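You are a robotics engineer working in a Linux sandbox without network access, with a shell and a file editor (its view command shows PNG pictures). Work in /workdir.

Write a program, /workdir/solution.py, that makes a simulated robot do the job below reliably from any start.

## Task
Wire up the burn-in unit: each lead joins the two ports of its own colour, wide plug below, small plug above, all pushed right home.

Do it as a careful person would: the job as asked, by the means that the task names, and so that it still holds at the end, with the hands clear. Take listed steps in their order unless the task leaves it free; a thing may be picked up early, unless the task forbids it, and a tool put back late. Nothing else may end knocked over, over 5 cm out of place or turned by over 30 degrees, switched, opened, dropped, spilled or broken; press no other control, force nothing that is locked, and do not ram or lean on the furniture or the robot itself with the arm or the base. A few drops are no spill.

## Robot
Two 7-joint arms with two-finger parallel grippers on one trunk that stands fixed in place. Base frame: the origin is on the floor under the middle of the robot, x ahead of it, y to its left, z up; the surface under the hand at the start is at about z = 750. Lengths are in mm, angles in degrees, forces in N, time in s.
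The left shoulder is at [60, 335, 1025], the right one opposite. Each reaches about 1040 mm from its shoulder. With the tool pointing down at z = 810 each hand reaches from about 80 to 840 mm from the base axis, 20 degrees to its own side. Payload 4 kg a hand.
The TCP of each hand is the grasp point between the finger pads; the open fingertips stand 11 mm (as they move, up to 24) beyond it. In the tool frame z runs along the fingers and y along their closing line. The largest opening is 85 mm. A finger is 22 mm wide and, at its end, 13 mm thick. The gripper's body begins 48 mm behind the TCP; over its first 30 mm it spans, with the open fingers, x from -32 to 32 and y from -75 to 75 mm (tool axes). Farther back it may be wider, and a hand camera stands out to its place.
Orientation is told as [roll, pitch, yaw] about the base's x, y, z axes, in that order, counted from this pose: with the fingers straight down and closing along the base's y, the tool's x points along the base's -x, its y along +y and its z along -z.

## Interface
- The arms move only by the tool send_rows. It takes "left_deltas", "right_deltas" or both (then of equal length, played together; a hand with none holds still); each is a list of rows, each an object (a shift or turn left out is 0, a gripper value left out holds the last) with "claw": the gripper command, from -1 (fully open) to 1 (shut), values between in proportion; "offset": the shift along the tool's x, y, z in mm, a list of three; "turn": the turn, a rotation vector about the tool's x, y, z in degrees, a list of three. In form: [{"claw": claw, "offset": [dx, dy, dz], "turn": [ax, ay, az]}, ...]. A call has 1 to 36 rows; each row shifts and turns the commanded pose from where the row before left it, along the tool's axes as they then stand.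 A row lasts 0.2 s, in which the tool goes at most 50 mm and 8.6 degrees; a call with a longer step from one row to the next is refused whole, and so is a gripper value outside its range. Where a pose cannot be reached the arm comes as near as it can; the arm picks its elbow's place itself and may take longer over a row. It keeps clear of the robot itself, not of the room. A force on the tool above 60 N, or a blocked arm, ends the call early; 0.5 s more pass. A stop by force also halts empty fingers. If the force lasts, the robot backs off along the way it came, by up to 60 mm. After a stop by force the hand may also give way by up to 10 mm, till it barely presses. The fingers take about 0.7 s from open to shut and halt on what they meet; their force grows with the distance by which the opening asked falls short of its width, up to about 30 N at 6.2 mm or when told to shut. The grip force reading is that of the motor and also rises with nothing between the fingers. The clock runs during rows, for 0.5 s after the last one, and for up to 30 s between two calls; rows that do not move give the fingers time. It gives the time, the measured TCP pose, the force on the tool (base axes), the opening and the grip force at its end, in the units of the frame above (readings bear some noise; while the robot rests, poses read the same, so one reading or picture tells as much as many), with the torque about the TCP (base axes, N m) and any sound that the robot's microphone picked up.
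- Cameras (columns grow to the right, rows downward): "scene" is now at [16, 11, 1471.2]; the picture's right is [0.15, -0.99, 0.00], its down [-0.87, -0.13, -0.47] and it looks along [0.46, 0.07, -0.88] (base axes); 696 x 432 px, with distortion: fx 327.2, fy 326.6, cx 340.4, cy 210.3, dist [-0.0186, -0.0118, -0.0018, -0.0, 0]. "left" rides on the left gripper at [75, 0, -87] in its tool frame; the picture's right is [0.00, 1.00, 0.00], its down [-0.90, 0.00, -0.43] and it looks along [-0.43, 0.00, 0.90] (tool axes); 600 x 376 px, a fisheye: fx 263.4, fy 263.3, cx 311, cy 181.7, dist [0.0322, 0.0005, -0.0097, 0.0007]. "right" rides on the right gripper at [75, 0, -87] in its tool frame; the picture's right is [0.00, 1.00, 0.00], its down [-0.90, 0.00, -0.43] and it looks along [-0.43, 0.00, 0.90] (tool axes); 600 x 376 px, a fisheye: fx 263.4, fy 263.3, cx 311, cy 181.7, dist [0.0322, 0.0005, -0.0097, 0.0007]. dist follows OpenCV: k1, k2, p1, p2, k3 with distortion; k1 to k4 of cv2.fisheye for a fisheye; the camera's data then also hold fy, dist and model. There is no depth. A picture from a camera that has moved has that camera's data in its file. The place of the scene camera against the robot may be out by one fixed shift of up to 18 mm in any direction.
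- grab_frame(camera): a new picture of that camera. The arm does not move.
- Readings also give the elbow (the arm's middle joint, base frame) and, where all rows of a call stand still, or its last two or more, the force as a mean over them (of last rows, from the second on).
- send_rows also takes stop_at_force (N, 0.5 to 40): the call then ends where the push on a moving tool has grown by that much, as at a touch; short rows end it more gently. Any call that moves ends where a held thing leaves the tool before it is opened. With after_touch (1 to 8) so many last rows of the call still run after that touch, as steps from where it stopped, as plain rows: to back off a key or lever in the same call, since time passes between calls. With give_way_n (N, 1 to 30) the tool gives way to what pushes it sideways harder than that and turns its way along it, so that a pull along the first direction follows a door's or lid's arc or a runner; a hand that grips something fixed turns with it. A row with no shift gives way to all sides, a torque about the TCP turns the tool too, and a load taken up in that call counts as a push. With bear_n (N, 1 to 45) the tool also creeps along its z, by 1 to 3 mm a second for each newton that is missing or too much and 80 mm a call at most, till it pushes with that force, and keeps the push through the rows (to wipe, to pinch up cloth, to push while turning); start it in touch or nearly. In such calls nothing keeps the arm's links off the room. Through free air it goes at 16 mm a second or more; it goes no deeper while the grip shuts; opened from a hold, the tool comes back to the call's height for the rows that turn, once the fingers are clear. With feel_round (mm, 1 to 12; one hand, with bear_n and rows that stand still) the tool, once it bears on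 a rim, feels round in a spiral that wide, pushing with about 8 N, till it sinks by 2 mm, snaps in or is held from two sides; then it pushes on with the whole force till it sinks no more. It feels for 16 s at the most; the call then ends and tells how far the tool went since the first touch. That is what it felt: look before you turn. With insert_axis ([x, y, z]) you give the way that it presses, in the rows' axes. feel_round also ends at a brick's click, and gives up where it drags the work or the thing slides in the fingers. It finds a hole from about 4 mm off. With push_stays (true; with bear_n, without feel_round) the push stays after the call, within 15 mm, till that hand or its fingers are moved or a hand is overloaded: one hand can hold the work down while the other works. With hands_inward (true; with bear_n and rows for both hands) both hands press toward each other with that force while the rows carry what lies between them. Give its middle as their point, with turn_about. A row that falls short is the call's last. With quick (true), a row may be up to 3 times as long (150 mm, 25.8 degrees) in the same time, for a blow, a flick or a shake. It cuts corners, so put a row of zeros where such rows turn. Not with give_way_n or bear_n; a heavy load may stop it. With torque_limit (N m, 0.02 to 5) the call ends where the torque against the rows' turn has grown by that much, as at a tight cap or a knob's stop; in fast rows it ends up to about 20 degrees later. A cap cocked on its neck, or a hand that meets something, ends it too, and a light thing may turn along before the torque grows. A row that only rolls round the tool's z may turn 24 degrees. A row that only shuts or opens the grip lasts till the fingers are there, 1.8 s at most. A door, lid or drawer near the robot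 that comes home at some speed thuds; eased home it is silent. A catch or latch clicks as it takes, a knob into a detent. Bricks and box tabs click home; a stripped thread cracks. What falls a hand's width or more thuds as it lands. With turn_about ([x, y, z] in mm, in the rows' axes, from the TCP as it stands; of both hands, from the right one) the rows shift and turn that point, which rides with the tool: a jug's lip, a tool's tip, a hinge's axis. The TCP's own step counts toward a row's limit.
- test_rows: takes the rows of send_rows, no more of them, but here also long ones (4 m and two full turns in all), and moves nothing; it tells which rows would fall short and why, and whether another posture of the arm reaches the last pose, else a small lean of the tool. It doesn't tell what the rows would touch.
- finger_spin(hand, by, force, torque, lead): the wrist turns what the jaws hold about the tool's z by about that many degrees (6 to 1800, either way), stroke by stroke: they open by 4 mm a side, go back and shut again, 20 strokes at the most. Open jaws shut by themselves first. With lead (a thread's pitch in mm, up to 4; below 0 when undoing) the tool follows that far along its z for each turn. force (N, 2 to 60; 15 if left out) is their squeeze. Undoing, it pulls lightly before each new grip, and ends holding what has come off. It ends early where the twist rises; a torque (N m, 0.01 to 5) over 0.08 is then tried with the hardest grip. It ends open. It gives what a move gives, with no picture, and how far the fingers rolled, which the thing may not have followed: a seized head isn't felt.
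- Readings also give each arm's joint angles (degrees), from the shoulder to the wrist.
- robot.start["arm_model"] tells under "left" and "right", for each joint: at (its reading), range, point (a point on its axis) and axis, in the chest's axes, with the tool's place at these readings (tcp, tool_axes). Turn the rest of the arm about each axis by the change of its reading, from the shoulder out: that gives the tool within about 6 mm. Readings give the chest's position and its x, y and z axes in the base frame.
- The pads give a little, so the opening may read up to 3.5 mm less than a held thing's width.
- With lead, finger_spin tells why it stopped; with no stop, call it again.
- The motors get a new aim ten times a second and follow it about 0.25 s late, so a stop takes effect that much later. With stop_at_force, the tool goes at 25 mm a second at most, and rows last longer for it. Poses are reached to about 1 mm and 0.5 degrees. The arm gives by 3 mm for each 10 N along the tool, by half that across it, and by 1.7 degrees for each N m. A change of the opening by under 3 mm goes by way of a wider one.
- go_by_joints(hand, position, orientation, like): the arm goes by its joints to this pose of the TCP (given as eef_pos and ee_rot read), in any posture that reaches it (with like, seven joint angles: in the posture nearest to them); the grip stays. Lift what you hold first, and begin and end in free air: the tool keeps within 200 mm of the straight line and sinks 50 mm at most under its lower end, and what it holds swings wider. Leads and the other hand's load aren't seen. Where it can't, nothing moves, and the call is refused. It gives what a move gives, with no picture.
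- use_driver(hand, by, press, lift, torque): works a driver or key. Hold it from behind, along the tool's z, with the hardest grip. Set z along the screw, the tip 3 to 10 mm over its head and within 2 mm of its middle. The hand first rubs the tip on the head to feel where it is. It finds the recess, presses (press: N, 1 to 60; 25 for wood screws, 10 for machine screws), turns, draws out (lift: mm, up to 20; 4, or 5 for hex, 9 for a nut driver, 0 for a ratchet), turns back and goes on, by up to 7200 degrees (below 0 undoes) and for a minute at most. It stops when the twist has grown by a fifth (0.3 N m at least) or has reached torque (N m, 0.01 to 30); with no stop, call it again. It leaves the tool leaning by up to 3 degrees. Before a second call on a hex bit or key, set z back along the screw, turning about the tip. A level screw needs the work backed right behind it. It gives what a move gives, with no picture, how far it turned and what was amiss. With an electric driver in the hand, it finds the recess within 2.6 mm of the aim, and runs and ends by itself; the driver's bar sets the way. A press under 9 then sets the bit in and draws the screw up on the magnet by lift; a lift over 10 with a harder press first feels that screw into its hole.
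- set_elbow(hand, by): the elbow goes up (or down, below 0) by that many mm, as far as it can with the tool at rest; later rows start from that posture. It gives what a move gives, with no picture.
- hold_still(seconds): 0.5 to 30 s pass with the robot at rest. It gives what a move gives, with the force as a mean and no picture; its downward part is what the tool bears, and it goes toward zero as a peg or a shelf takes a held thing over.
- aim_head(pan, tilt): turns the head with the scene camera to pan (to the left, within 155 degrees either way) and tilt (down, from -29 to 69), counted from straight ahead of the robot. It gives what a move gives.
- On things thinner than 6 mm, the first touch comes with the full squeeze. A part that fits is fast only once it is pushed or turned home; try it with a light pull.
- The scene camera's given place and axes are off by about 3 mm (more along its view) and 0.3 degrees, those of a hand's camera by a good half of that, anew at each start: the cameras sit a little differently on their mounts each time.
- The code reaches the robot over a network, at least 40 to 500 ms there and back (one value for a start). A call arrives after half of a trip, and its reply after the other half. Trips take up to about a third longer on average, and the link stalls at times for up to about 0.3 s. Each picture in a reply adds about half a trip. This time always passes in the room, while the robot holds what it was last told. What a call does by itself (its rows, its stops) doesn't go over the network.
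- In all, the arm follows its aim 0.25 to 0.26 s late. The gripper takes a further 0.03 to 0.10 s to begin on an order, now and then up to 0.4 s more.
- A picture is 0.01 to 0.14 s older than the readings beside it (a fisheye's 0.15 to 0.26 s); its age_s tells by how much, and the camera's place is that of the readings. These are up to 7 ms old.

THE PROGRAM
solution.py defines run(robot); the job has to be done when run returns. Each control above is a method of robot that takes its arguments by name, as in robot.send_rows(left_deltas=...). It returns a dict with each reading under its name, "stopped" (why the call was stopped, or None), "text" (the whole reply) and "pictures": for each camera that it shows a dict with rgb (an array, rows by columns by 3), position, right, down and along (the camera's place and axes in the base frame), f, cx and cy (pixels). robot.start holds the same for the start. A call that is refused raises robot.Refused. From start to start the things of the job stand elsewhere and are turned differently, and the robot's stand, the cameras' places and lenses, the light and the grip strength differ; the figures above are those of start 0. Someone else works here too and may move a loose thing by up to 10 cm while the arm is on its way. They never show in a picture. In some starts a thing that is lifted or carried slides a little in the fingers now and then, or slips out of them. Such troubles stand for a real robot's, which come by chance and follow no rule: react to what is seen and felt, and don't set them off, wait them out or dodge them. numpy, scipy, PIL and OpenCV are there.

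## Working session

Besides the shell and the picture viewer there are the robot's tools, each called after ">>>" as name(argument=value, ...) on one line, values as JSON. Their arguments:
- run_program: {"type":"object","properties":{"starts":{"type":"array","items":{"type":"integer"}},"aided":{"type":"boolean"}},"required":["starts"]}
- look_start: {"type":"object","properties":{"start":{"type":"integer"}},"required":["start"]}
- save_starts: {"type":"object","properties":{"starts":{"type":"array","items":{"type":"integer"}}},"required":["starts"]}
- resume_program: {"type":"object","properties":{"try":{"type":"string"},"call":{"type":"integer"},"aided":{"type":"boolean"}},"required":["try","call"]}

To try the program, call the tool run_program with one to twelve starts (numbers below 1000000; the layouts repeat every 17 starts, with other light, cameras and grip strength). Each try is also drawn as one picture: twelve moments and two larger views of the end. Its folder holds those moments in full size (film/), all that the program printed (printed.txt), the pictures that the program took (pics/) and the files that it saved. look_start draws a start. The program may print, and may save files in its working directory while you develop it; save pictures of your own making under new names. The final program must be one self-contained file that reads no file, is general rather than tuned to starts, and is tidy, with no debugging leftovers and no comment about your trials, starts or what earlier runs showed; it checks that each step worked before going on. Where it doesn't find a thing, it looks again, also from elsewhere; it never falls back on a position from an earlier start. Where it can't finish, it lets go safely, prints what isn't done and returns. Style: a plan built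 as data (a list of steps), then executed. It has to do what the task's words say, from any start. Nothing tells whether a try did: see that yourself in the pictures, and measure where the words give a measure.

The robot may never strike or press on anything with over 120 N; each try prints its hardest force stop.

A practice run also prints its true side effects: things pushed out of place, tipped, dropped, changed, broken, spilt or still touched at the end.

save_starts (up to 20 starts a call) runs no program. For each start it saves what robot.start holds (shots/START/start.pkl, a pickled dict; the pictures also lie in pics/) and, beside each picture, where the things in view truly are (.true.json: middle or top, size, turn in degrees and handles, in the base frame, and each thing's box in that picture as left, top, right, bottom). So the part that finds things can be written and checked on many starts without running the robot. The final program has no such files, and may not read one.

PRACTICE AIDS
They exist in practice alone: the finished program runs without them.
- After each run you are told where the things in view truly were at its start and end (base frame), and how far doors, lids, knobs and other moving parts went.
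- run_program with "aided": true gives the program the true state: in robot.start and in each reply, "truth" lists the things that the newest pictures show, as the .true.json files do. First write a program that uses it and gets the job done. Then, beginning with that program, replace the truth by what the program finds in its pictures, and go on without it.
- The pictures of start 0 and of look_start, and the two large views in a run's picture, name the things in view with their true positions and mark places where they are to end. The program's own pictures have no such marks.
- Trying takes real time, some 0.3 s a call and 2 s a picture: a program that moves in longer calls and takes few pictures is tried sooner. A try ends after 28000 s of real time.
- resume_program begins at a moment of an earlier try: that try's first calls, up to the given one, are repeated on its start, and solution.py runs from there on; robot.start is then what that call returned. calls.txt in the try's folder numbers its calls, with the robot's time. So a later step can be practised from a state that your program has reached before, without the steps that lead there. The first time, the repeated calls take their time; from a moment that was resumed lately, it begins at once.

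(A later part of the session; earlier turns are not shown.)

```bash
cd /workdir; cat dev/p1_head.py dev/p5_hand.py
```

```text
"""Wire up the burn-in unit: every lead into the two ports of its colour.

The unit is found with the head camera and measured with the hand cameras. The
plan is a list of steps, one for each plug. A step finds its plug, works out a
grip that keeps clear of the other cables, pushes the plug home and checks it.
Lengths are in mm, angles in degrees and forces in N, in the base frame.
"""
from collections import Counter
from dataclasses import dataclass, field
from functools import cached_property
from itertools import product

import cv2
import numpy as np
from scipy.ndimage import map_coordinates, maximum_filter, median_filter
from scipy.optimize import least_squares, linear_sum_assignment
from scipy.spatial.transform import Rotation
from scipy.special import expit

TABLE_Z = 750.0
MAT = np.array([72.0, 157.0, 138.0])
COLOURS = {
    "red": (182, 58, 55), "orange": (232, 133, 50), "yellow": (238, 215, 60),
    "green": (85, 185, 88), "blue": (78, 118, 210), "purple": (150, 92, 195),
    "white": (228, 228, 224), "black": (52, 53, 55),
}
HUES = {  # middle, half range, least saturation
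    "red": (358, 14, 0.42), "orange": (26, 12, 0.5), "yellow": (54, 14, 0.5),
    "green": (118, 22, 0.38), "blue": (222, 18, 0.42), "purple": (277, 25, 0.33),
}
NAMES = list(COLOURS)
BARE, OTHER = 8, 9

# The unit, in its own frame: x into it, y to the left, z up from the table.
PORT_Y = 245.0 - 70.0 * np.arange(8)
PORT_XZ = {"wide": (0.0, 32.0), "small": (55.0, 92.0)}
LABEL_HALF = (21.0, 15.0)
UNIT_HALF_WIDTH = 292.0
UNIT_TIERS = ((0.0, 58.0), (55.0, 118.0))
AREA_Y = (-418.0, 400.0)  # the part of the bench that the leads lie on
PORTS = np.array([[x, y, z] for x, z in PORT_XZ.values() for y in PORT_Y])

# The plugs, as length, width and height.
BODY = {"wide": np.array([24.0, 16.0, 8.0]), "small": np.array([21.0, 12.3, 6.5])}
SHELL = {"wide": np.array([9.0, 12.0, 4.5]), "small": np.array([7.0, 8.3, 2.5])}
RELIEF_LENGTH = 10.0
CABLE, CABLE_LENGTH = 3.2, 355.0  # its thickness, and its length from body to body

TOOL_DOWN = np.diag([-1.0, 1.0, -1.0])
UP = np.array([0.0, 0.0, 1.0])


# ---------------------------------------------------------------- geometry

def turn(yaw=0.0, pitch=0.0, roll=0.0):
    return Rotation.from_euler("xyz", [roll, pitch, yaw], degrees=True).as_matrix()


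def tool_pose(yaw=0.0, pitch=0.0, roll=0.0):
    return turn(yaw, pitch, roll) @ TOOL_DOWN


def wrap(angle):
    return (angle + 180.0) % 360.0 - 180.0


def heading(vector):
    return float(np.degrees(np.arctan2(vector[1], vector[0])))


def tool_yaw(axes):
    return heading(-axes[:, 0])


def at_height(point, height):
    return np.array([point[0], point[1], TABLE_Z + height])


def grid(*axes):
    return np.stack(np.meshgrid(*axes, indexing="ij"), -1)


class View:
    """A picture with its camera; the fix corrects how the camera sits on its mount."""

    def __init__(self, picture, fix=np.zeros(6)):
        self.picture = picture
        self.rgb = picture["rgb"]
        axes = np.stack([picture["right"], picture["down"], picture["along"]], 1)
        self.centre = picture["position"] + axes @ fix[:3]
        self.axes = axes @ Rotation.from_rotvec(fix[3:], degrees=True).as_matrix()

    def project(self, points):
        x, y, z = np.moveaxis((points - self.centre) @ self.axes, -1, 0)
        lens, k = self.picture, self.picture["dist"]
        if lens["model"] == "fisheye":
            r = np.maximum(np.hypot(x, y), 1e-9)
            t = np.arctan2(r, z)
            t2 = t * t
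            scale = t * (1 + t2 * (k[0] + t2 * (k[1] + t2 * (k[2] + t2 * k[3])))) / r
            a, b = x * scale, y * scale
        else:
            x, y = x / np.maximum(z, 1.0), y / np.maximum(z, 1.0)
            r2 = np.minimum(x * x + y * y, 3.0)
            scale = 1 + r2 * (k[0] + r2 * (k[1] + r2 * k[4]))
            a = x * scale + 2 * k[2] * x * y + k[3] * (r2 + 2 * x * x)
            b = y * scale + k[2] * (r2 + 2 * y * y) + 2 * k[3] * x * y
        return np.stack([lens["f"] * a + lens["cx"], lens["fy"] * b + lens["cy"]], -1)

    def sample(self, image, points, outside=0.0):
        """The values of an image where the points show in this view."""
        uv = self.project(points).astype(np.float32)
        flat = uv.reshape(-1, 2)
        padded = np.resize(flat, (-(-len(flat) // 1000), 1000, 2))
        values = cv2.remap(image.astype(np.float32), padded, None, cv2.INTER_LINEAR,
                           borderMode=cv2.BORDER_CONSTANT, borderValue=(outside,) * 4)
        return values.reshape(-1, *image.shape[2:])[:len(flat)].reshape(uv.shape[:-1] + image.shape[2:])

    @cached_property
    def balanced(self):
        """The picture with its light and colour cast taken out by way of the mat."""
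        image = self.rgb.astype(np.float32)
        hue, saturation, value = cv2.split(cv2.cvtColor(image / 255, cv2.COLOR_RGB2HSV))
        mat = (np.abs(hue - 168) < 20) & (saturation > 0.35) & (value > 0.2)
        if mat.sum() < 500:
            return image
        gain = MAT / np.median(image[mat], 0)
        return image * (gain[1] * (gain / gain[1]) ** [0.6, 1.0, 1.0]).astype(np.float32)

    @cached_property
    def classes(self):
        """For each pixel the index of its lead colour, or BARE for the mat, or OTHER."""
        smooth = cv2.GaussianBlur(self.balanced, (0, 0), 0.5)
        hue, saturation, value = cv2.split(cv2.cvtColor(smooth / 255, cv2.COLOR_RGB2HSV))
        classes = np.full(hue.shape, OTHER, np.uint8)
        classes[(np.abs(hue - 167) < 19) & (saturation > 0.36)] = BARE
        classes[(saturation < 0.22) & (value > 0.58)] = NAMES.index("white")
        classes[(saturation < 0.36) & (value < 0.36)] = NAMES.index("black")
        for name, (middle, half, least) in HUES.items():
            classes[(np.abs(wrap(hue - middle)) < half) & (saturation > least) & (value > 0.18)] = NAMES.index(name)
        return classes

    @cached_property
    def ink(self):
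        """How each pixel differs from the background around it."""
        smooth = cv2.GaussianBlur(self.balanced, (0, 0), 0.6)
        return smooth - cv2.medianBlur(smooth.clip(0, 255).astype(np.uint8), 35)

    @cached_property
    def strands(self):
        """For each lead colour the share that it has in each pixel; this finds thin cables too."""
        rows, columns = np.nonzero((np.linalg.norm(self.ink, axis=2) > 14) & self.open_sight)
        ink = self.ink[rows, columns]
        behind = cv2.GaussianBlur(self.balanced, (0, 0), 0.6)[rows, columns] - ink
        shades = np.array([0.55, 0.7, 0.85, 1.0, 1.12], np.float32)[:, None]
        full = (np.array(list(COLOURS.values()), np.float32)[:, None] * shades)[:, :, None] - behind
        share = ((full * ink).sum(-1) / ((full * full).sum(-1) + 1)).clip(0, 1)
        miss = np.linalg.norm(ink - share[..., None] * full, axis=-1) + 6 * np.abs(shades - 0.85)
        colour, shade = np.divmod(miss.reshape(-1, len(ink)).argmin(0), len(shades))
        strands = np.zeros((len(NAMES), *self.rgb.shape[:2]), np.float32)
        strands[colour, rows, columns] = share[colour, shade, np.arange(len(ink))]
        return strands

    @cached_property
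    def open_sight(self):
        """The pixels that neither the lens's rim nor the open fingers cover."""
        rows, columns = np.indices(self.rgb.shape[:2])
        rows, columns = rows - self.picture["cy"], columns - self.picture["cx"]
        between = (np.abs(columns) < 72) & (rows < 130)
        return (np.hypot(rows, columns) < 270) & ((rows < 24) | between)


# ---------------------------------------------------------------- the unit

@dataclass
class Unit:
    origin: np.ndarray
    yaw: float
    slots: dict = field(default_factory=dict)

    def point(self, local):
        return self.origin + np.asarray(local, float) @ turn(self.yaw).T

    def local(self, point):
        return (point - self.origin) @ turn(self.yaw)

    @property
    def inward(self):
        return turn(self.yaw)[:, 0]

    def port(self, colour, kind):
        x, z = PORT_XZ[kind]
        return self.point([x, PORT_Y[self.slots[colour, kind]], z])


def find_unit(view, near=None):
    """The pose at which two rows of eight labels stand out best from a plain face."""
    step, low = 2.0, np.array([150.0, -800.0])
    plane = grid(np.arange(low[0], 1000, step), np.arange(low[1], 800, step))
    maps = []
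    for _, z in PORT_XZ.values():
        points = np.dstack([plane, np.full(plane.shape[:2], TABLE_Z + z)])
        colour = np.log(cv2.blur(view.sample(view.rgb, points), (7, 3)) + 25.0)
        maps.append(colour - 0.7 * colour.mean(-1, keepdims=True))

    def scores(poses):
        cos, sin = np.cos(np.radians(poses[:, 2])), np.sin(np.radians(poses[:, 2]))

        def colour_at(tier, x, y):
            at = np.stack([poses[:, 0] + cos * x - sin * y, poses[:, 1] + sin * x + cos * y])
            i, j = np.rint((at - low[:, None]) / step).astype(int)
            return maps[tier][i.clip(0, plane.shape[0] - 1), j.clip(0, plane.shape[1] - 1)]

        total = np.zeros(len(poses))
        for k, (x, y, _) in enumerate(PORTS):
            left, right, face, beyond = (colour_at(k // 8, x, y + dy) for dy in (11, -11, 32, -36))
            contrast = np.minimum(np.linalg.norm(left - face, axis=1), np.linalg.norm(right - face, axis=1))
            total += np.minimum(contrast, 0.6) - 0.7 * (np.ptp(face, axis=1) + np.ptp(beyond, axis=1))
        return total / len(PORTS)

    if near is None:
        poses = grid(np.arange(350, 800, 6.0), np.arange(-300, 300, 8.0), np.arange(-30, 30.1, 1.5))
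    else:
        poses = [*near.origin[:2], near.yaw] + grid(np.arange(-27, 28, 3.0), np.arange(-28, 29, 4.0), np.arange(-2, 2.1))
    poses = poses.reshape(-1, 3)
    best = poses[scores(poses).argmax()]
    poses = best + grid(np.arange(-8, 8.1), np.arange(-10, 10.1), np.arange(-2, 2.1, 0.25)).reshape(-1, 3)
    score = scores(poses)
    if score.max() < (0.12 if near is None else 0.03):
        return None
    x, y, yaw = poses[score > score.max() - 0.02].mean(0)
    return Unit(np.array([x, y, TABLE_Z]), yaw)


def find_label(view, unit, port, reach):
    """The pixel of a label's middle, found from its four edges, or None if it is hidden."""
    step = 0.5
    ys = np.arange(-LABEL_HALF[0] - reach - 2, LABEL_HALF[0] + reach + 2.1, step)
    zs = np.arange(-LABEL_HALF[1] - reach - 2, LABEL_HALF[1] + reach + 2.1, step)
    points = unit.point(port + grid([0.0], ys, zs)[0])
    uv = view.project(points)
    size = np.linalg.norm(uv[0, 0] - uv[0, -1]) / np.ptp(zs), np.linalg.norm(uv[0, 0] - uv[-1, 0]) / np.ptp(ys)
    if min(size) < 0.45 or (np.abs(uv - [300, 188]) > [250, 186]).any():
        return None
    patch = cv2.GaussianBlur(view.sample(view.rgb, points), (0, 0), 1.0)
    half = [int(h / step) for h in LABEL_HALF]
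    across = np.linalg.norm(cv2.blur(np.gradient(patch, axis=0), (2 * half[1] - 11, 1)), axis=2)
    upward = np.linalg.norm(cv2.blur(np.gradient(patch, axis=1), (1, 2 * half[0] - 11)), axis=2)
    i, j = slice(half[0], -half[0]), slice(half[1], -half[1])
    edges = np.stack([across[2 * half[0]:, j], across[:-2 * half[0], j],
                      upward[i, 2 * half[1]:], upward[i, :-2 * half[1]]])
    score = np.sqrt(edges).sum(0)
    a, b = np.unravel_index(score.argmax(), score.shape)
    if not (0 < a < score.shape[0] - 1 and 0 < b < score.shape[1] - 1):
        return None
    if edges[:, a, b].min() < max(2.0, 0.3 * edges[:, a, b].max()):
        return None
    da = 0.5 * (score[a + 1, b] - score[a - 1, b]) / (2 * score[a, b] - score[a + 1, b] - score[a - 1, b])
    db = 0.5 * (score[a, b + 1] - score[a, b - 1]) / (2 * score[a, b] - score[a, b + 1] - score[a, b - 1])
    shift = [0.0, ys[a + half[0]] + da * step, zs[b + half[1]] + db * step]
    return view.project(unit.point(port + shift))


# ---------------------------------------------------------------- the hands

POSTURE = [-35.0, 42.0, -70.0, 105.0, -135.0, -65.0, -60.0]  # elbow out, the wrist free to turn either way
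SHOULDER = np.array([60.0, 335.0, 1025.0])
WRIST_BEHIND_TCP = 310.0
SPAN = (242.0, 722.0)  # how near to its shoulder a wrist gets, and how far from it
TRAVEL_Z = TABLE_Z + 230.0
WIDE_OPEN = 85.0


class Hand:
    """One arm with its gripper and camera."""

    def __init__(self, robot, name):
        self.robot, self.name = robot, name
        self.side = 1.0 if name == "left" else -1.0
        self.shoulder = SHOULDER * [1.0, self.side, 1.0]
        self.fix = np.zeros(6)
        self.sounds = ""
        self.parked = False
        self.note(robot.start)

    def note(self, reply, target=None):
        """Take in a reply, and keep track of the pose that the arm is being told to hold."""
        self.stopped = reply["stopped"]
        self.position = np.array(reply[self.name + "_eef_pos"], float)
        self.axes = tool_pose(*reply[self.name + "_ee_rot"][::-1])
        self.width = reply[self.name + "_width"]
        self.force = np.array(reply.get(self.name + "_mean force", reply[self.name + "_force"]), float)
        self.sounds += " ".join(line for line in reply["text"].splitlines() if line.startswith("heard"))
        self.aim = self.position, self.axes
        if target is not None and not self.stopped:
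            miss = self.position - target[0]
            twist = Rotation.from_matrix(self.axes @ target[1].T).as_rotvec()
            if np.linalg.norm(self.force) > 3.5:
                self.aim = target
            elif np.linalg.norm(miss) < 8.0 and np.linalg.norm(twist) < 0.05:
                self.aim = target[0] + 0.5 * miss, Rotation.from_rotvec(0.5 * twist).as_matrix() @ target[1]

    def yaw_of(self, axes):
        """The tool's yaw, counted within the range that this wrist turns through."""
        return wrap(tool_yaw(axes) + 30.0 * self.side) - 30.0 * self.side

    def spans(self, position, axes=TOOL_DOWN, margin=0.0):
        """Whether the pose, or each of many positions, is at a distance that the arm can take up."""
        distance = np.linalg.norm(position - WRIST_BEHIND_TCP * axes[:, 2] - self.shoulder, axis=-1)
        return (distance > SPAN[0] + margin) & (distance < SPAN[1] - margin)

    def eased(self, position, axes):
        """The pose, leaning to or from the shoulder just enough for the arm to span it."""
        hinge = turn(heading(position - self.shoulder))[:, 1]
        for lean in (0.0, 8.0, -8.0, 16.0, -16.0, 24.0, -24.0, 32.0, -32.0):
            leaning = Rotation.from_rotvec(lean * hinge, degrees=True).as_matrix() @ axes
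            if self.spans(position, leaning):
                return position, leaning
        return position, axes

    def rows(self, poses, step, swing=8.0):
        """The rows that lead through the poses; the wrist never turns past pointing backward."""
        rows, (position, axes) = [], self.aim
        for to_position, to_axes in poses:
            shift = to_position - position
            twist = Rotation.from_matrix(axes.T @ to_axes).as_rotvec(degrees=True)
            if abs(self.yaw_of(to_axes) - self.yaw_of(axes)) > 180.0:
                twist *= 1.0 - 360.0 / np.linalg.norm(twist)
            count = int(np.ceil(max(1, np.linalg.norm(shift) / step, np.linalg.norm(twist) / swing)))
            for i in range(count):
                now = axes @ Rotation.from_rotvec(twist * i / count, degrees=True).as_matrix()
                rows.append({"offset": (shift @ now / count).tolist(), "turn": (twist / count).tolist()})
            position, axes = to_position, to_axes
        return rows

    def send(self, rows, target=None, **options):
        for first in range(0, len(rows), 36):
            reply = self.robot.send_rows(**{self.name + "_deltas": rows[first:first + 36]}, **options)
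            self.note(reply, target if first + 36 >= len(rows) else None)
            if self.stopped:
                return False
        return True

    def move(self, *poses, step=40.0, opening=None, rest=0, **options):
        """Go through the poses, each (position, axes); False if the move was stopped."""
        rows = self.rows(poses, step) + [{} for _ in range(rest)]
        if opening is not None:
            rows[0]["claw"] = 1.0 - opening / 42.5
        return self.send(rows, poses[-1], **options)

    def settle(self, position, axes):
        """Come to rest closely on a pose that the hand has about reached."""
        for _ in range(3):
            if np.linalg.norm(self.position - position) < 0.9:
                break
            self.move((position, axes))

    def shift(self, offset, **options):
        return self.move((self.aim[0] + offset, self.aim[1]), **options)

    def rise(self, z, **options):
        return self.aim[0][2] >= z or self.shift((z - self.aim[0][2]) * UP, **options)

    def can_reach(self, *poses):
        rows = self.rows(poses, 1000.0, 90.0)
        return "every row is in reach" in self.robot.test_rows(**{self.name + "_deltas": rows})["text"]

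    def travel(self, position, yaw=0.0):
        """Go high over the table to the position, in a posture with the elbow out."""
        self.rise(TRAVEL_Z - 20.0)
        self.parked = False
        try:
            self.note(self.robot.go_by_joints(hand=self.name, position=[float(v) for v in position],
                                              orientation=[0.0, 0.0, float(yaw)], like=POSTURE))
        except self.robot.Refused:
            self.move((position, tool_pose(yaw)))

    def park(self):
        if not self.parked:
            self.travel(np.array([340.0, 490.0 * self.side, TRAVEL_Z + 60.0]))
            self.parked = True

    def set_opening(self, opening):
        self.send([{"claw": 1.0 - opening / 42.5}], self.aim)

    def look(self):
        return View(self.robot.grab_frame(camera=self.name)["pictures"][self.name], self.fix)

    def look_from(self, position, axes):
        self.move((position, axes), opening=WIDE_OPEN, rest=2)
        return self.look()
```

```bash
cd /workdir; sed -n 1,420p dev/p6_job.py
```

```text
# ---------------------------------------------------------------- the job

ATTEMPTS, SECOND_PLUG_ATTEMPTS, MISSES, DRAGS, ROUNDS = 14, 7, 2, 3, 3
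LOOK_HEIGHT, CARRY_HEIGHT, HANG_HEIGHT = 135.0, 120.0, 410.0
CLOSE_VIEWS = ((45.0, 38.0, LOOK_HEIGHT), (45.0, -38.0, LOOK_HEIGHT), (-15.0, 0.0, LOOK_HEIGHT))
WIDE_VIEWS = ((80.0, 38.0, 185.0), (80.0, -38.0, 185.0), (20.0, 0.0, 185.0))
LOOPS_X, WAITING_X = -140.0, -168.0  # how far out the plugged leads hang, and where the others wait
BRINK_X = -250.0  # a lead with its plugs farther out may slide off the bench
LANES = np.linspace(-305.0, 325.0, 8)
STATIONS = (-335.0, -205.0, -75.0, 55.0, 185.0, 315.0)
CHECK_STATIONS = (-210.0, -70.0, 70.0, 210.0)
HANG_TWIST = 50.0
RELEASE_HEIGHT = TIP_BEYOND_TCP + 2.5
SKIM = 12.0  # fingers raised by this much clear what lies on the table
SNAG, TOUCH, PUSH, PULL = 5.0, 6.0, 22.0, 25.0


def other_kind(kind):
    return next(other for other in BODY if other != kind)


@dataclass
class Sighting:
    """A plug as a hand has seen it, with what lies around it and the run of its cable."""
    plug: Plug
    chart: Chart
    cable: np.ndarray

    def grips(self):
        return body_grips(self.chart, self.plug, self.cable) + cable_grips(self.chart, self.plug, self.cable)


@dataclass
class Move:
    """A hand, its grip on a lead, and the poses that it then takes the lead through."""
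    cost: float
    hand: Hand
    grip: Grip
    route: list
    spot: np.ndarray = None  # where this leaves a plug lying
    ending: str = "put down"  # or "plug in", or "hand across" and then plug in


class Job:
    """What is known of the scene, and the steps that the plan is made of."""

    def __init__(self, robot):
        self.robot = robot
        self.hands = [Hand(robot, "left"), Hand(robot, "right")]
        self.unit = None
        self.views = {}  # the view from each station, as long as nothing has been moved
        self.whereabouts = {}  # about where along the unit each lead's loose plugs lie
        self.row = []  # the colours of the leads from right to left
        self.drags = Counter()
        self.tried = {colour: [] for colour in NAMES}  # where a lead has been gripped and laid
        self.seated = set()
        self.checked = set()
        self.pressed = set()
        self.felt_on_edge = {}  # for plugs that lay otherwise than they looked
        self.misses = Counter()  # how often a plug did not go in from where it lies

    def hand_over(self, point, hand=None):
        """Bring a hand high over the point, and the other away: the one on that side, unless another is named."""
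        hand = hand or self.hands[int(point[1] < 0)]
        self.other_hand(hand).park()
        if hand.parked or np.linalg.norm((hand.position - point)[:2]) > 330.0 or abs(tool_yaw(hand.axes)) > 60.0:
            hand.travel(at_height(point, 230.0), self.unit.yaw)
        return hand

    def other_hand(self, hand):
        return self.hands[hand is self.hands[0]]

    def look(self, hand, place, offsets):
        """Views from these offsets of a place in the unit's frame."""
        return [hand.look_from(self.unit.point([place[0] + dx, place[1] + dy, z]), tool_pose(self.unit.yaw))
                for dx, dy, z in offsets]

    def home(self, colour, kind):
        """The plug as it sits when it is right home."""
        centre = self.unit.port(colour, kind) - (BODY[kind][0] / 2 - 1.0) * self.unit.inward
        return Plug(colour, kind, centre, turn(self.unit.yaw))

    def loose(self, colour):
        return [kind for kind in BODY if (colour, kind) not in self.seated]

    # -- getting to know the scene

    def spot_unit(self):
        for hand in self.hands:
            hand.park()
        for pan, tilt in ((0, 58), (0, 48), (15, 55), (-15, 55)):
            self.robot.aim_head(pan=pan, tilt=tilt)
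            self.robot.hold_still(seconds=0.5)
            self.unit = find_unit(View(self.robot.grab_frame(camera="scene")["pictures"]["scene"]))
            if self.unit is not None:
                return True
        return False

    def survey_unit(self):
        stations = [(-10, 160, 185, 0, -25), (-20, 190, 170, 50, -20), (-20, 110, 170, -50, -20),
                    (-45, 90, 105, 0, -25), (-45, 210, 105, 0, -25), (-70, 140, 110, 0, 0)]
        albums = [[], []]
        for back in (0.0, 25.0, -15.0):
            for hand, album in zip(self.hands, albums):
                self.hand_over(self.unit.point([-90.0, 170.0 * hand.side, 0.0]), hand)
                album[:0] = [hand.look_from(self.unit.point([x - back, y * hand.side, z]),
                                            tool_pose(self.unit.yaw + yaw * hand.side, pitch)).picture
                             for x, y, z, yaw, pitch in stations]
            rough = [find_unit(View(album[0]), self.unit) or self.unit for album in albums]
            fit = measure_unit(albums, Unit(np.mean([u.origin for u in rough], 0), np.mean([u.yaw for u in rough])))
            if fit is not None:
                self.unit, (self.hands[0].fix, self.hands[1].fix) = fit
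                self.unit.slots = read_port_colours([View(picture, hand.fix) for hand, album in zip(self.hands, albums)
                                                     for picture in album], self.unit)
                return True
        return False

    def view_from(self, station):
        if station not in self.views:
            hand = self.hand_over(self.unit.point([-135.0, station, 0.0]))
            self.views[station], = self.look(hand, (-135.0, station), [(0.0, 0.0, 225.0)])
        return self.views[station]

    def survey(self):
        """The views from all stations along the bench."""
        return [self.view_from(station) for station in (STATIONS if self.hands[0].parked else STATIONS[::-1])]

    @cached_property
    def floor(self):
        return Floor(self.survey(), self.unit)

    def forget_sights(self):
        self.views.clear()
        self.checked.clear()
        vars(self).pop("floor", None)

    def survey_leads(self):
        """Note where the leads lie, and in which order."""
        self.survey()
        tails = {}
        for colour in NAMES:
            plugs = [plug for station in STATIONS for plug in self.plugs_at(station, colour, 80.0)]
            plug = max(plugs, key=lambda plug: plug.score, default=self.home(colour, "wide"))
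            self.whereabouts[colour] = self.unit.local(plug.centre)[1]
            tails[colour] = self.unit.local(plug.point([-70.0, 0.0, 0.0]))[1]
        self.row = sorted(NAMES, key=tails.get)

    def order_leads(self):
        """From right to left, but such that few wide plugs have to go in under a cable from the port above."""
        slots, order = self.unit.slots, []
        while len(order) < len(NAMES):
            waiting = [colour for colour in NAMES if colour not in order]
            above = [colour for colour in waiting if order and slots[colour, "small"] == slots[order[-1], "wide"]]
            order.append(max(above or waiting, key=lambda colour: slots[colour, "wide"]))
        return order

    # -- finding a plug

    def spot(self, views, colour, xs, ys, heights):
        """Rough poses of loose plugs on the mat, leaving out the unit and the plugs that sit in it."""
        place = grid(np.arange(*xs, 2.0), np.arange(*ys, 2.0), [0.0])[:, :, 0]
        area, view = self.unit.point(place), views[-1]
        x, y, _ = np.moveaxis(place, -1, 0)
        allowed = ((x < -6.0) | (np.abs(y) > UNIT_HALF_WIDTH + 16.0)) & (y > AREA_Y[0] - 8.0) & (y < AREA_Y[1])
        mat = whole_mat(view.sample((view.classes == BARE) | ~view.open_sight, area, 1.0) > 0.5)
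        allowed &= cv2.erode(mat.astype(np.uint8), np.ones((5, 5))) > 0
        homes = [self.home(*key).centre for key in self.seated if key[0] == colour]
        for home in homes:
            allowed &= np.linalg.norm(area - home, axis=2) < CABLE_LENGTH + 45.0
        for home in homes * (len(views) == 1):
            allowed &= np.linalg.norm(view.project(area + heights[0] * UP) - view.project(home), axis=2) > 12.0
        return [plug for plug in spot_plugs(views, colour, area, allowed, heights)
                if plug.kind in self.loose(colour) and all(np.linalg.norm(plug.centre - home) > 15.0 for home in homes)]

    def plugs_at(self, station, colour, reach=130.0):
        """What looks like a plug of the colour from a station, best first."""
        return self.spot([self.view_from(station)], colour, (-300, 100), (station - reach, station + reach), [5])

    def guesses(self, colour, kind=None):
        """Where a loose plug of the colour may lie: the likely ones from station to station, then the others."""
        doubtful = []
        for station in sorted(STATIONS, key=lambda y: abs(y - self.whereabouts[colour])):
            plugs = self.plugs_at(station, colour)
            likely = [plug for plug in plugs if plug.score > max(0.45, 0.7 * plugs[0].score)]
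            doubtful += plugs
            yield from sorted(likely, key=lambda plug: plug.kind != kind if kind else -plug.centre @ self.unit.inward)
        yield from sorted(doubtful, key=lambda plug: -plug.score)[:8]

    def examine(self, hand, guess, offsets):
        """Three views of a place, and the plugs of the guess's colour that they show there."""
        x, y, _ = self.unit.local(guess.centre)
        middle = guess.point([-85.0, 0.0, 0.0]) if offsets is WIDE_VIEWS else guess.centre
        views = self.look(hand, self.unit.local(middle), offsets)
        guesses = self.spot(views, guess.colour, (x - 60, x + 60), (y - 70, y + 70), [5, 12, 20, 30, 42])
        plugs = []
        while guesses and len(plugs) < 3:
            first = guesses[0]
            same = [g for g in guesses if np.linalg.norm(g.centre - first.centre) < 16.0]
            guesses = [g for g in guesses if np.linalg.norm(g.centre - first.centre) >= 16.0]
            plugs.append(fit_plug([g for g in same if g.score > first.score - 0.25][:4], views))
        return views, [lay_flat(plug) for plug in plugs if plug is not None and plug.score > 0.4]

    def find_plug(self, colour, kind=None):
        """A close look at one plug of a lead or, with no kind named, a wider one at its foremost plug."""
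        examined = []
        for guess in self.guesses(colour, kind):
            if any(np.linalg.norm(guess.centre - point) < 35.0 for point in examined):
                continue
            examined.append(guess.centre)
            goal = self.unit.port(colour, kind) if kind else guess.centre
            hand = max(self.hands, key=lambda hand: (hand.spans(at_height(guess.centre, LOOK_HEIGHT)),
                                                     hand.spans(at_height(goal, LOOK_HEIGHT)),
                                                     hand.side * (guess.centre[1] + goal[1])))
            views, plugs = self.examine(self.hand_over(guess.centre, hand), guess, CLOSE_VIEWS if kind else WIDE_VIEWS)
            plugs = sorted((plug for plug in plugs if kind in (None, plug.kind)), key=lambda plug: -plug.score)
            if plugs:
                plug = plugs[0] if kind else max(plugs[:2], key=lambda plug: plug.centre @ self.unit.inward)
                if plug.on_edge != self.felt_on_edge.get(plug.key, plug.on_edge):
                    plug.axes = turn(plug.yaw, plug.pitch, np.sign(plug.roll + 1e-6) * (30.0 if plug.on_edge else 90.0))
                self.whereabouts[colour] = self.unit.local(plug.centre)[1]
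                chart = Chart(views, self.unit, plug.point([-40.0, 0.0, 0.0]), 150.0)
                return Sighting(plug, chart, chart.trace(plug, 70.0 if kind else 160.0))
        return None

    # -- planning a move

    def repeats(self, colour, point, within):
        return sum(np.linalg.norm((point - earlier)[:2]) < within for earlier in self.tried[colour])

    def usable(self, colour, grips):
        """Of the grips that keep clear of the unit, the cheapest for each place on the lead and turn of the hand."""
        grips = grips + [grip.leaning(angle) for grip in grips for angle in (-24.0, 24.0)
                         if grip.landing is grip.position and not all(hand.spans(grip.position) for hand in self.hands)]
        for grip in grips:
            grip.cost += 0.5 * self.repeats(colour, grip.landing, 6.0) + 0.3 * (abs(tool_yaw(grip.axes)) > 100.0)
        ways = {}
        for grip in sorted(grips, key=lambda grip: grip.cost):
            way = grip.behind, tuple(np.round(grip.axes[:, 0], 1))
            if way not in ways and is_clear(grip, self.unit, self.seated):
                ways[way] = grip
        return list(ways.values())

    def best_lays(self, hand, colour, kind, anchored=False, near=None):
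        """A few good ways to lay a lead out, so that its plug of this kind can be plugged in from where it rests."""
        anchor = self.home(colour, other_kind(kind)).point([-20.0, 0.0, 0.0]) if anchored else None
        spots, headings, costs = self.floor.lays(colour, anchor, taut=near is not None)
        port = at_height(self.home(colour, kind).centre, CARRY_HEIGHT + 21.0)
        onward = [other.spans(spots + 21.0 * UP, margin=30.0) & other.spans(spots + LOOK_HEIGHT * UP, margin=25.0)
                  & other.spans(port) for other in self.hands]
        height = HANG_HEIGHT if near is None else 21.0
        costs = costs + 1.5 * ~np.any(onward, 0) + 0.2 * ~hand.spans(spots + height * UP)
        if near is not None:
            costs += np.linalg.norm(spots - near, axis=1) / 400.0
        lays = []
        for i in np.argsort(costs):
            lay = Lay(spots[i], headings[i], costs[i] + 0.3 * self.repeats(colour, spots[i], 40.0))
            if (all(np.linalg.norm(lay.spot - other.spot) > 50.0 for other in lays)
                    and hand.spans(*hand.eased(lay.point(-10.0, height), TOOL_DOWN))):
                lays.append(lay)
            if len(lays) == 4:
                break
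        return lays

    def plugging_route(self, plug):
        """The poses over and at the port, to see whether a hand gets there."""
        port = self.home(plug.colour, plug.kind).centre + 21.0 * UP
        return [(at_height(port, CARRY_HEIGHT + 21.0), tool_pose(self.unit.yaw)), (port, tool_pose(self.unit.yaw))]

    def drag_moves(self, sighting, spot):
        """Ways to drag a lead over the table by its cable till the plug lies on the spot, pointing at the unit."""
        plug, moves = sighting.plug, []
        for grip in self.usable(plug.colour, sighting.grips()):
            swing = self.unit.yaw - heading(plug.point([40.0, 0.0, 0.0]) - grip.position)
            height = max(grip.position[2] - TABLE_Z, RELEASE_HEIGHT + SKIM)
            goal = at_height(spot + turn(swing) @ (grip.position - plug.centre), height), grip.facing(grip.forward + swing)
            cost = grip.cost + abs(grip.behind - 140.0) / 70.0 + 0.3 * (abs(tool_yaw(goal[1])) > 100.0)
            moves += [Move(cost, hand, grip, [(at_height(grip.position, height), grip.axes), hand.eased(*goal)], spot)
                      for hand in self.hands]
        return moves

    def lifting_moves(self, plug, grips):
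        """Ways to lift a loose lead clear of the others and lay it out, to plug this end in or to put it down."""
        moves, wide = [], plug.kind == "wide"
        twist = HANG_TWIST if wide else -HANG_TWIST
        along, left, _ = turn(twist) @ [49.0, 10.0 if wide else -10.0, 0.0] - [55.0, 0.0, 0.0]
        for hand, plugging in product(self.hands, (False, True)):
            lays = self.best_lays(hand, plug.colour, other_kind(plug.kind) if plugging else "wide", plugging)
            for grip, lay in product(grips, lays):
                if not plugging or grip.for_plugging and not plug.on_edge and self.misses[plug.key] < MISSES:
                    axes = grip.facing(lay.heading)
                    route = [(at_height(grip.position, HANG_HEIGHT), grip.facing(grip.forward)),
                             (lay.point(along, HANG_HEIGHT, left), grip.facing(lay.heading + twist)),
                             (lay.point(322.0, CARRY_HEIGHT + 21.0), axes)]
                    route += [] if plugging else [(lay.point(370.0, RELEASE_HEIGHT + SKIM), axes)]
                    cost = grip.cost + 0.7 * lay.cost
                    cost += (0.0 if wide else 1.0) if plugging else 2.0 + max(grip.behind, 0.0) / 150.0
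                    route = [hand.eased(*pose) for pose in route]
                    moves.append(Move(cost, hand, grip, route, lay.spot, "plug in" if plugging else "put down"))
        return moves

    def meeting_point(self, plug):
        """Where the plug's tip is to be when it passes from one hand to the other."""
        x, y, z = self.unit.point([-110.0, self.unit.local(self.unit.port(*plug.key))[1], 150.0])
        return np.array([x, np.clip(y, -200.0, 200.0), z])

    def plugging_moves(self, plug, grips):
        """Ways to take the loose plug of a half plugged lead straight to its port."""
        moves = []
        for grip, hand in product(grips, self.hands):
            if not grip.for_plugging or self.misses[plug.key] >= MISSES:
                continue
            lifted = at_height(grip.position, CARRY_HEIGHT + 21.0), grip.axes
            if not plug.on_edge:
                moves.append(Move(grip.cost, hand, grip, [lifted], None, "plug in"))
            elif all(self.other_hand(hand).spans(*pose) for pose in self.plugging_route(plug)):
                offer = Hold(plug, grip, grip.position, grip.axes).pose(self.meeting_point(plug), 0.0, -45.0 * hand.side)
                moves.append(Move(grip.cost, hand, grip, [lifted, offer], None, "hand across"))
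        return moves

    def stretching_moves(self, plug, grips):
        """Ways to draw a half plugged lead out straight, so that its loose plug comes to lie in the clear."""
        moves = []
        for hand in self.hands:
            for grip, lay in product(grips, self.best_lays(hand, plug.colour, plug.kind, True, plug.centre)):
                axes, far = grip.facing(lay.heading + 180.0), np.linalg.norm(lay.spot - plug.centre) > 120.0
                height = grip.position[2] - TABLE_Z + (90.0 if far else 25.0)
                route = [(at_height(grip.position, height), grip.axes), (lay.point(grip.behind + 20.0, height), axes),
                         (lay.point(grip.behind, RELEASE_HEIGHT + SKIM), axes)]
                cost = grip.cost + 0.7 * lay.cost + max(grip.behind, 0.0) / 100.0
                moves.append(Move(cost, hand, grip, [hand.eased(*pose) for pose in route], lay.spot))
        return moves

    def choose(self, plug, moves, most=np.inf):
        """The cheapest move that its hand can make; that hand is then over the plug."""
        tests = 0
        for move in sorted(moves, key=lambda move: move.cost + 0.15 * move.hand.parked):
            hand, grip = move.hand, move.grip
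            poses = [(at_height(grip.landing, LOOK_HEIGHT), grip.axes), (grip.position, grip.axes), *move.route]
            poses += self.plugging_route(plug) * (move.ending == "plug in")
            if move.cost < most and tests < 25 and all(hand.spans(*pose) for pose in poses):
                tests += 1
                if self.hand_over(grip.landing, hand).can_reach(*poses):
                    return move
        return None

    # -- handling a lead

    def take_hold(self, plug, move):
        """Come down on the grip and shut the fingers; None, with the hand empty and clear, if it did not take."""
        hand, grip = move.hand, move.grip
        self.tried[plug.colour].append(grip.landing)
        self.forget_sights()
        hover = grip.landing + SKIM * UP
        hand.move((at_height(hover, max(LOOK_HEIGHT, hover[2] - TABLE_Z + 40.0)), grip.axes), opening=grip.opening, rest=2)
        if self.seated:
            hand.move((hover, grip.axes), step=5.0, stop_at_force=TOUCH)
        else:
            hand.move((hover + 10.0 * UP, grip.axes), step=20.0)
        if not hand.stopped:
            hand.settle(hover, grip.axes)
            hand.move((grip.landing, grip.axes), step=3.0, stop_at_force=TOUCH)
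        if np.linalg.norm(hand.position - grip.landing) < 3.5:
            hand.move((grip.position, grip.axes), step=4.0, stop_at_force=SNAG)
        if np.linalg.norm(hand.position - grip.position) < 3.5:
            hand.set_opening(0.0)
            if 0.5 < hand.width < BODY[plug.kind][1] + 5.0:
                return Hold(plug, grip, hand.position, hand.axes)
        self.let_go(hand, grip.opening)
        return None

    def carry(self, hand, *poses):
        """Move what the hand holds; once there are plugged leads, stop where it snags on one."""
        if self.seated:
            return hand.move(*poses, step=5.0, stop_at_force=SNAG)
        return hand.move(*poses, step=12.0)

    def let_go(self, hand, opening):
        hand.set_opening(opening)
        hand.shift(-25.0 * hand.axes[:, 2], step=12.0)
        hand.rise(TABLE_Z + LOOK_HEIGHT, step=20.0)

    def put_down(self, hand):
        """Lower what the hand holds till it is on the table or on something, and let go."""
        position, axes = hand.aim
        opening = hand.width + 11.0
        if hand.width > 0.4:
            height = np.abs(axes[2]) @ [FINGER_LENGTH / 2, opening / 2 + FINGER_THICKNESS, TIP_BEYOND_TCP] + 2.5
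            hand.move((at_height(position, height), axes), step=4.0, stop_at_force=TOUCH)
        self.let_go(hand, opening)

    def put_back(self, hand, hold):
        """Take what the hand still holds back to where it lay, but not right before the unit."""
        x, y, _ = self.unit.local(hold.position)
        place = self.unit.point([min(x, -75.0), y, min(hand.position[2] - TABLE_Z, CARRY_HEIGHT)])
        if hand.width > 0.4:
            self.carry(hand, (place, hold.axes))
        self.put_down(hand)

    def side_step(self, colour, kind):
        """The way round a cable that hangs from the port above."""
        slot = self.unit.slots[colour, kind]
        taken = [self.unit.slots[key] for key in self.seated if key[1] == "small"]
        if kind == "small" or slot not in taken:
            return np.zeros(3)
        side = max((1, -1), key=lambda side: (slot - side not in taken, side * PORT_Y[slot]))
        return 35.0 * side * turn(self.unit.yaw)[:, 1]

    def push_home(self, hand, hold, roll):
        """Carry the plug over the other leads to its port and push it in; else take it back out."""
        inward = self.unit.inward
        mouth, axes = hold.pose(self.unit.port(*hold.plug.key), self.unit.yaw, roll)
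        entry = mouth - 14.0 * inward + self.side_step(*hold.plug.key)
        height = CARRY_HEIGHT + hold.tip[2]
        if not (hold.across(hand.width) and self.carry(hand, (at_height(entry, height), axes))):
            return False
        hand.sounds = ""
        way_in = (entry, axes), (mouth - 6.0 * inward, axes)
        if any(hold.across(hand.width) and self.carry(hand, *way_in) for _ in range(2)):
```

```bash
cd /workdir; sed -n 420,660p dev/p6_job.py
```

```text
        if any(hold.across(hand.width) and self.carry(hand, *way_in) for _ in range(2)):
            hand.settle(mouth - 6.0 * inward, axes)
            if hold.across(hand.width):
                hand.move((mouth + 34.0 * inward, axes), step=2.0, stop_at_force=PUSH)
            if "snap" not in hand.sounds and hold.across(hand.width):
                hand.send([{}, {}], bear_n=PUSH, feel_round=5.0, insert_axis=(inward @ hand.axes).tolist())
            if "snap" in hand.sounds:
                return True
            hand.shift(-20.0 * inward, step=5.0)
        self.carry(hand, (at_height(hand.position, height), axes))
        return False

    def plug_in(self, hand, hold):
        key = hold.plug.key
        if any(self.push_home(hand, hold, roll) for roll in hold.rolls(hand.width)):
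            self.let_go(hand, BODY[hold.plug.kind][1] + 10.0)
            self.seated.add(key)
            self.pressed.discard(key)
        else:
            self.misses[key] += 1
            self.put_back(hand, hold)

    def hand_across(self, giver, hold):
        """Let the other hand take, across its width, a plug that is held out by its flat faces, and plug it in."""
        taker, meeting = self.other_hand(giver), self.meeting_point(hold.plug)
        flat = Plug(*hold.plug.key, hold.plug.centre, turn(hold.plug.yaw))
        position, axes = flat.point([-12.0, 0.0, 16.0]), tool_pose(flat.yaw)
        grip = Grip(position, position, axes, BODY[flat.kind][1] + 14.0, 12.0, flat.yaw, 0.0)
        taken = Hold(flat, grip, position, axes)
        position, axes = taken.pose(meeting, 0.0, -45.0 * taker.side)
        near = position - 60.0 * axes[:, 2], axes
        giver.settle(*hold.pose(meeting, 0.0, -45.0 * giver.side))
        taker.travel(meeting + [0.0, 260.0 * taker.side, 110.0])
        taker.move(near, step=20.0, opening=grip.opening)
        taker.settle(*near)
        if hold.edgewise(giver.width) and taker.move((position, axes), step=4.0, stop_at_force=SNAG):
            taker.set_opening(0.0)
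        keeper, leaver = (taker, giver) if taken.across(taker.width) else (giver, taker)
        leaver.set_opening(grip.opening)
        leaver.shift(-90.0 * leaver.axes[:, 2], step=12.0)
        leaver.park()
        if keeper is taker:
            self.plug_in(taker, taken)
        else:
            self.misses[flat.key] += 1
            self.put_back(giver, hold)

    def follow(self, hold, move):
        """Take the lead along the route, and at its end put it down or see the plug into its port."""
        hand, plug = move.hand, hold.plug
        edgewise, across = hold.edgewise(hand.width), hold.across(hand.width)
        if not {"put down": True, "plug in": across, "hand across": edgewise}[move.ending]:
            self.misses[plug.key] += plug.key in self.felt_on_edge or not (edgewise or across)
            if edgewise or across:
                self.felt_on_edge[plug.key] = edgewise
            return self.put_down(hand)
        forward = turn(hold.grip.forward)[:, 0]
        if not self.carry(hand, (hand.position - 10.0 * forward + 4.0 * UP, hand.axes), *move.route):
            return self.put_back(hand, hold)
        if move.spot is not None:
            for key in product([plug.colour], BODY):
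                self.felt_on_edge.pop(key, None)
                self.misses[key] *= key == plug.key and move.ending == "plug in"
            self.tried[plug.colour].append(move.spot)
            self.whereabouts[plug.colour] = self.unit.local(move.spot)[1]
        if move.ending == "put down":
            self.put_down(hand)
        elif move.ending == "hand across":
            self.hand_across(hand, hold)
        else:
            self.plug_in(hand, hold)

    def make(self, plug, move):
        hold = self.take_hold(plug, move)
        if hold is not None:
            self.follow(hold, move)

    def plug_first(self, colour):
        """Lift a loose lead clear of the others and plug one end in, or at least lay it out afresh."""
        self.survey()
        choices = []
        for kind in BODY:
            sighting = self.find_plug(colour, kind)
            if sighting is not None:
                move = self.choose(sighting.plug, self.lifting_moves(sighting.plug, self.usable(colour, sighting.grips())))
                choices += [(sighting.plug, move)] * (move is not None)
            if choices and choices[0][1].cost < 1.5:
                break
        if choices:
            self.make(*min(choices, key=lambda choice: choice[1].cost))
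        return bool(choices)

    def plug_second(self, colour, kind):
        """Plug in the other end of a half plugged lead, or at least take it to a better place."""
        sighting = self.find_plug(colour, kind)
        if sighting is None:
            return False
        plug, grips = sighting.plug, self.usable(colour, sighting.grips())
        move = (self.choose(plug, self.plugging_moves(plug, grips), 1.7)
                or self.choose(plug, self.stretching_moves(plug, grips), 4.0))
        if move is not None:
            self.make(plug, move)
        return move is not None

    def seated_grip(self, home, out=0.0):
        """The grip on a plug that sits in its port, standing out by so much."""
        position = home.point([-8.0 - out, 0.0, 0.0]) + (TIP_BEYOND_TCP - 4.0) * UP
        return Grip(position, position, tool_pose(self.unit.yaw), BODY[home.kind][1] + 14.0, 8.0, self.unit.yaw, 0.0, True)

    def grip_seated(self, hand, home, grip):
        self.forget_sights()
        position, axes = grip.position, grip.axes
        hand.move((at_height(position, 165.0), axes), opening=grip.opening, rest=2)
        if hand.move((position + SKIM * UP, axes), step=5.0, stop_at_force=TOUCH):
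            hand.settle(position + SKIM * UP, axes)
            if hand.move((position, axes), step=3.0, stop_at_force=TOUCH):
                hand.set_opening(0.0)
                return Hold(home, grip, position, axes)
        self.let_go(hand, grip.opening)
        return None

    def unplug(self, colour, kind):
        """Pull out the one plug of a lead that is in, to draw the other from where it lies and lay it anew."""
        home = self.home(colour, kind)
        drawn, aside = self.seated_grip(home, 22.0), self.seated_grip(home, 22.0)
        aside.position += self.side_step(colour, kind)
        move = self.choose(home, self.lifting_moves(home, [aside]))
        hold = move and self.grip_seated(move.hand, home, self.seated_grip(home))
        if not hold:
            return False
        self.seated.discard((colour, kind))
        move.hand.move((drawn.position, drawn.axes), step=3.0, stop_at_force=PULL)
        self.carry(move.hand, (aside.position, aside.axes))
        self.follow(hold, move)
        return True

    # -- the steps of the plan

    def room_to_drag(self, plug):
        """How far back a lead may be dragged before a neighbour that it takes along is at the brink."""
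        y = self.unit.local(plug.point([-70.0, 0.0, 0.0]))[1]
        station = min(STATIONS, key=lambda station: abs(station - y))
        places = [self.unit.local(other.centre) for colour in NAMES if colour != plug.colour and self.loose(colour)
                  for other in self.plugs_at(station, colour, 190.0)[:3] if other.score > 0.5]
        return min((x - BRINK_X for x, other_y, _ in places if abs(other_y - y) < 100.0), default=np.inf)

    def draw_back(self, colour):
        """Drag a lead by its cable into its lane, out of the way of where the plugged leads will hang."""
        if len(self.loose(colour)) < 2 or self.drags[colour] >= DRAGS:
            return
        lane, guess = LANES[self.row.index(colour)], next(self.guesses(colour), None)
        if guess is None:
            return
        x, y, _ = self.unit.local(guess.centre)
        if x < LOOPS_X and (self.drags[colour] or self.seated or abs(y - lane) < 35.0):
            return
        goal_x = max(WAITING_X, x - self.room_to_drag(guess))
        if goal_x > max(x - 25.0, WAITING_X):
            return
        self.drags[colour] += 1
        sighting = self.find_plug(colour)
        if sighting is not None:
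            spot = self.unit.point([goal_x, lane + (20.0 if sighting.plug.kind == "wide" else -20.0), 0.0])
            move = self.choose(sighting.plug, self.drag_moves(sighting, spot))
            if move is not None:
                self.make(sighting.plug, move)

    def connect(self, colour):
        """Plug both ends of a lead in; where the second end will not come right, begin anew."""
        tries = 0
        for _ in range(ATTEMPTS):
            loose = self.loose(colour)
            if len(loose) == 1 and tries < SECOND_PLUG_ATTEMPTS and self.plug_second(colour, loose[0]):
                tries += 1
            elif len(loose) == 1 and self.unplug(colour, other_kind(loose[0])) or len(loose) == 2 and self.plug_first(colour):
                tries = 0
            else:
                return

    def press_again(self, hand, home, out):
        """Take a plug that has worked loose in its port and push it home."""
        hold = self.grip_seated(hand, home, self.seated_grip(home, out))
        if hold:
            hand.shift((out + 12.0) * self.unit.inward, step=2.0, stop_at_force=PUSH)
            self.let_go(hand, hold.grip.opening)
            self.pressed.add(home.key)
        hand.rise(TABLE_Z + 165.0, step=20.0)

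    def check_ports(self, station):
        """Look from above at the ports near a station: press home what stands out, and note what is missing."""
        keys = [key for key, slot in self.unit.slots.items() if abs(PORT_Y[slot] - station) < 70.0]
        if self.checked.issuperset(self.seated.intersection(keys)):
            return
        hand = self.hand_over(self.unit.point([-60.0, station, 0.0]))
        for last in (False, False, True):
            hand.rise(TABLE_Z + 160.0)
            views = self.look(hand, (65.0, station), [(0.0, -35.0, 160.0), (0.0, 35.0, 160.0)])
            seats = {key: measure_seat(views, self.home(*key)) for key in keys}
            seats = {key: out for key, out in seats.items() if out < 7.0}
            self.seated = self.seated.difference(keys).union(seats)
            loose = [key for key, out in seats.items() if out > (2.6 if key in self.pressed else 1.4)]
            self.checked.update(set(seats).difference(loose))
            if last or not loose:
                return
            for key in loose:
                self.press_again(hand, self.home(*key), seats[key])


def build_plan(job):
    """The steps, each a method of the job with its arguments; a step with nothing left to do does nothing."""
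    outside_in = job.row[:4] + job.row[:3:-1]
    order = job.order_leads()
    plan = [(job.draw_back, colour) for colour in outside_in]
    for i, colour in enumerate(order):
        plan += [(job.survey,)] + [(job.draw_back, later) for later in order[i + 1:]] + [(job.connect, colour)]
    checking = [(job.check_ports, station) for station in CHECK_STATIONS]
    return plan + checking + (ROUNDS - 1) * ([(job.connect, colour) for colour in order] + checking) + checking


def run(robot):
    job = Job(robot)
    if not (job.spot_unit() and job.survey_unit()):
        print("Not done: the unit was not found, so no lead is plugged in.")
        return
    job.survey_leads()
    for action, *arguments in build_plan(job):
        action(*arguments)
    for hand in job.hands:
        hand.park()
    missing = [f"{colour} {kind}" for colour in NAMES for kind in BODY if (colour, kind) not in job.checked]
    print("Not done: these plugs are not right home: " + ", ".join(missing) if missing else "All leads are plugged in.")
```

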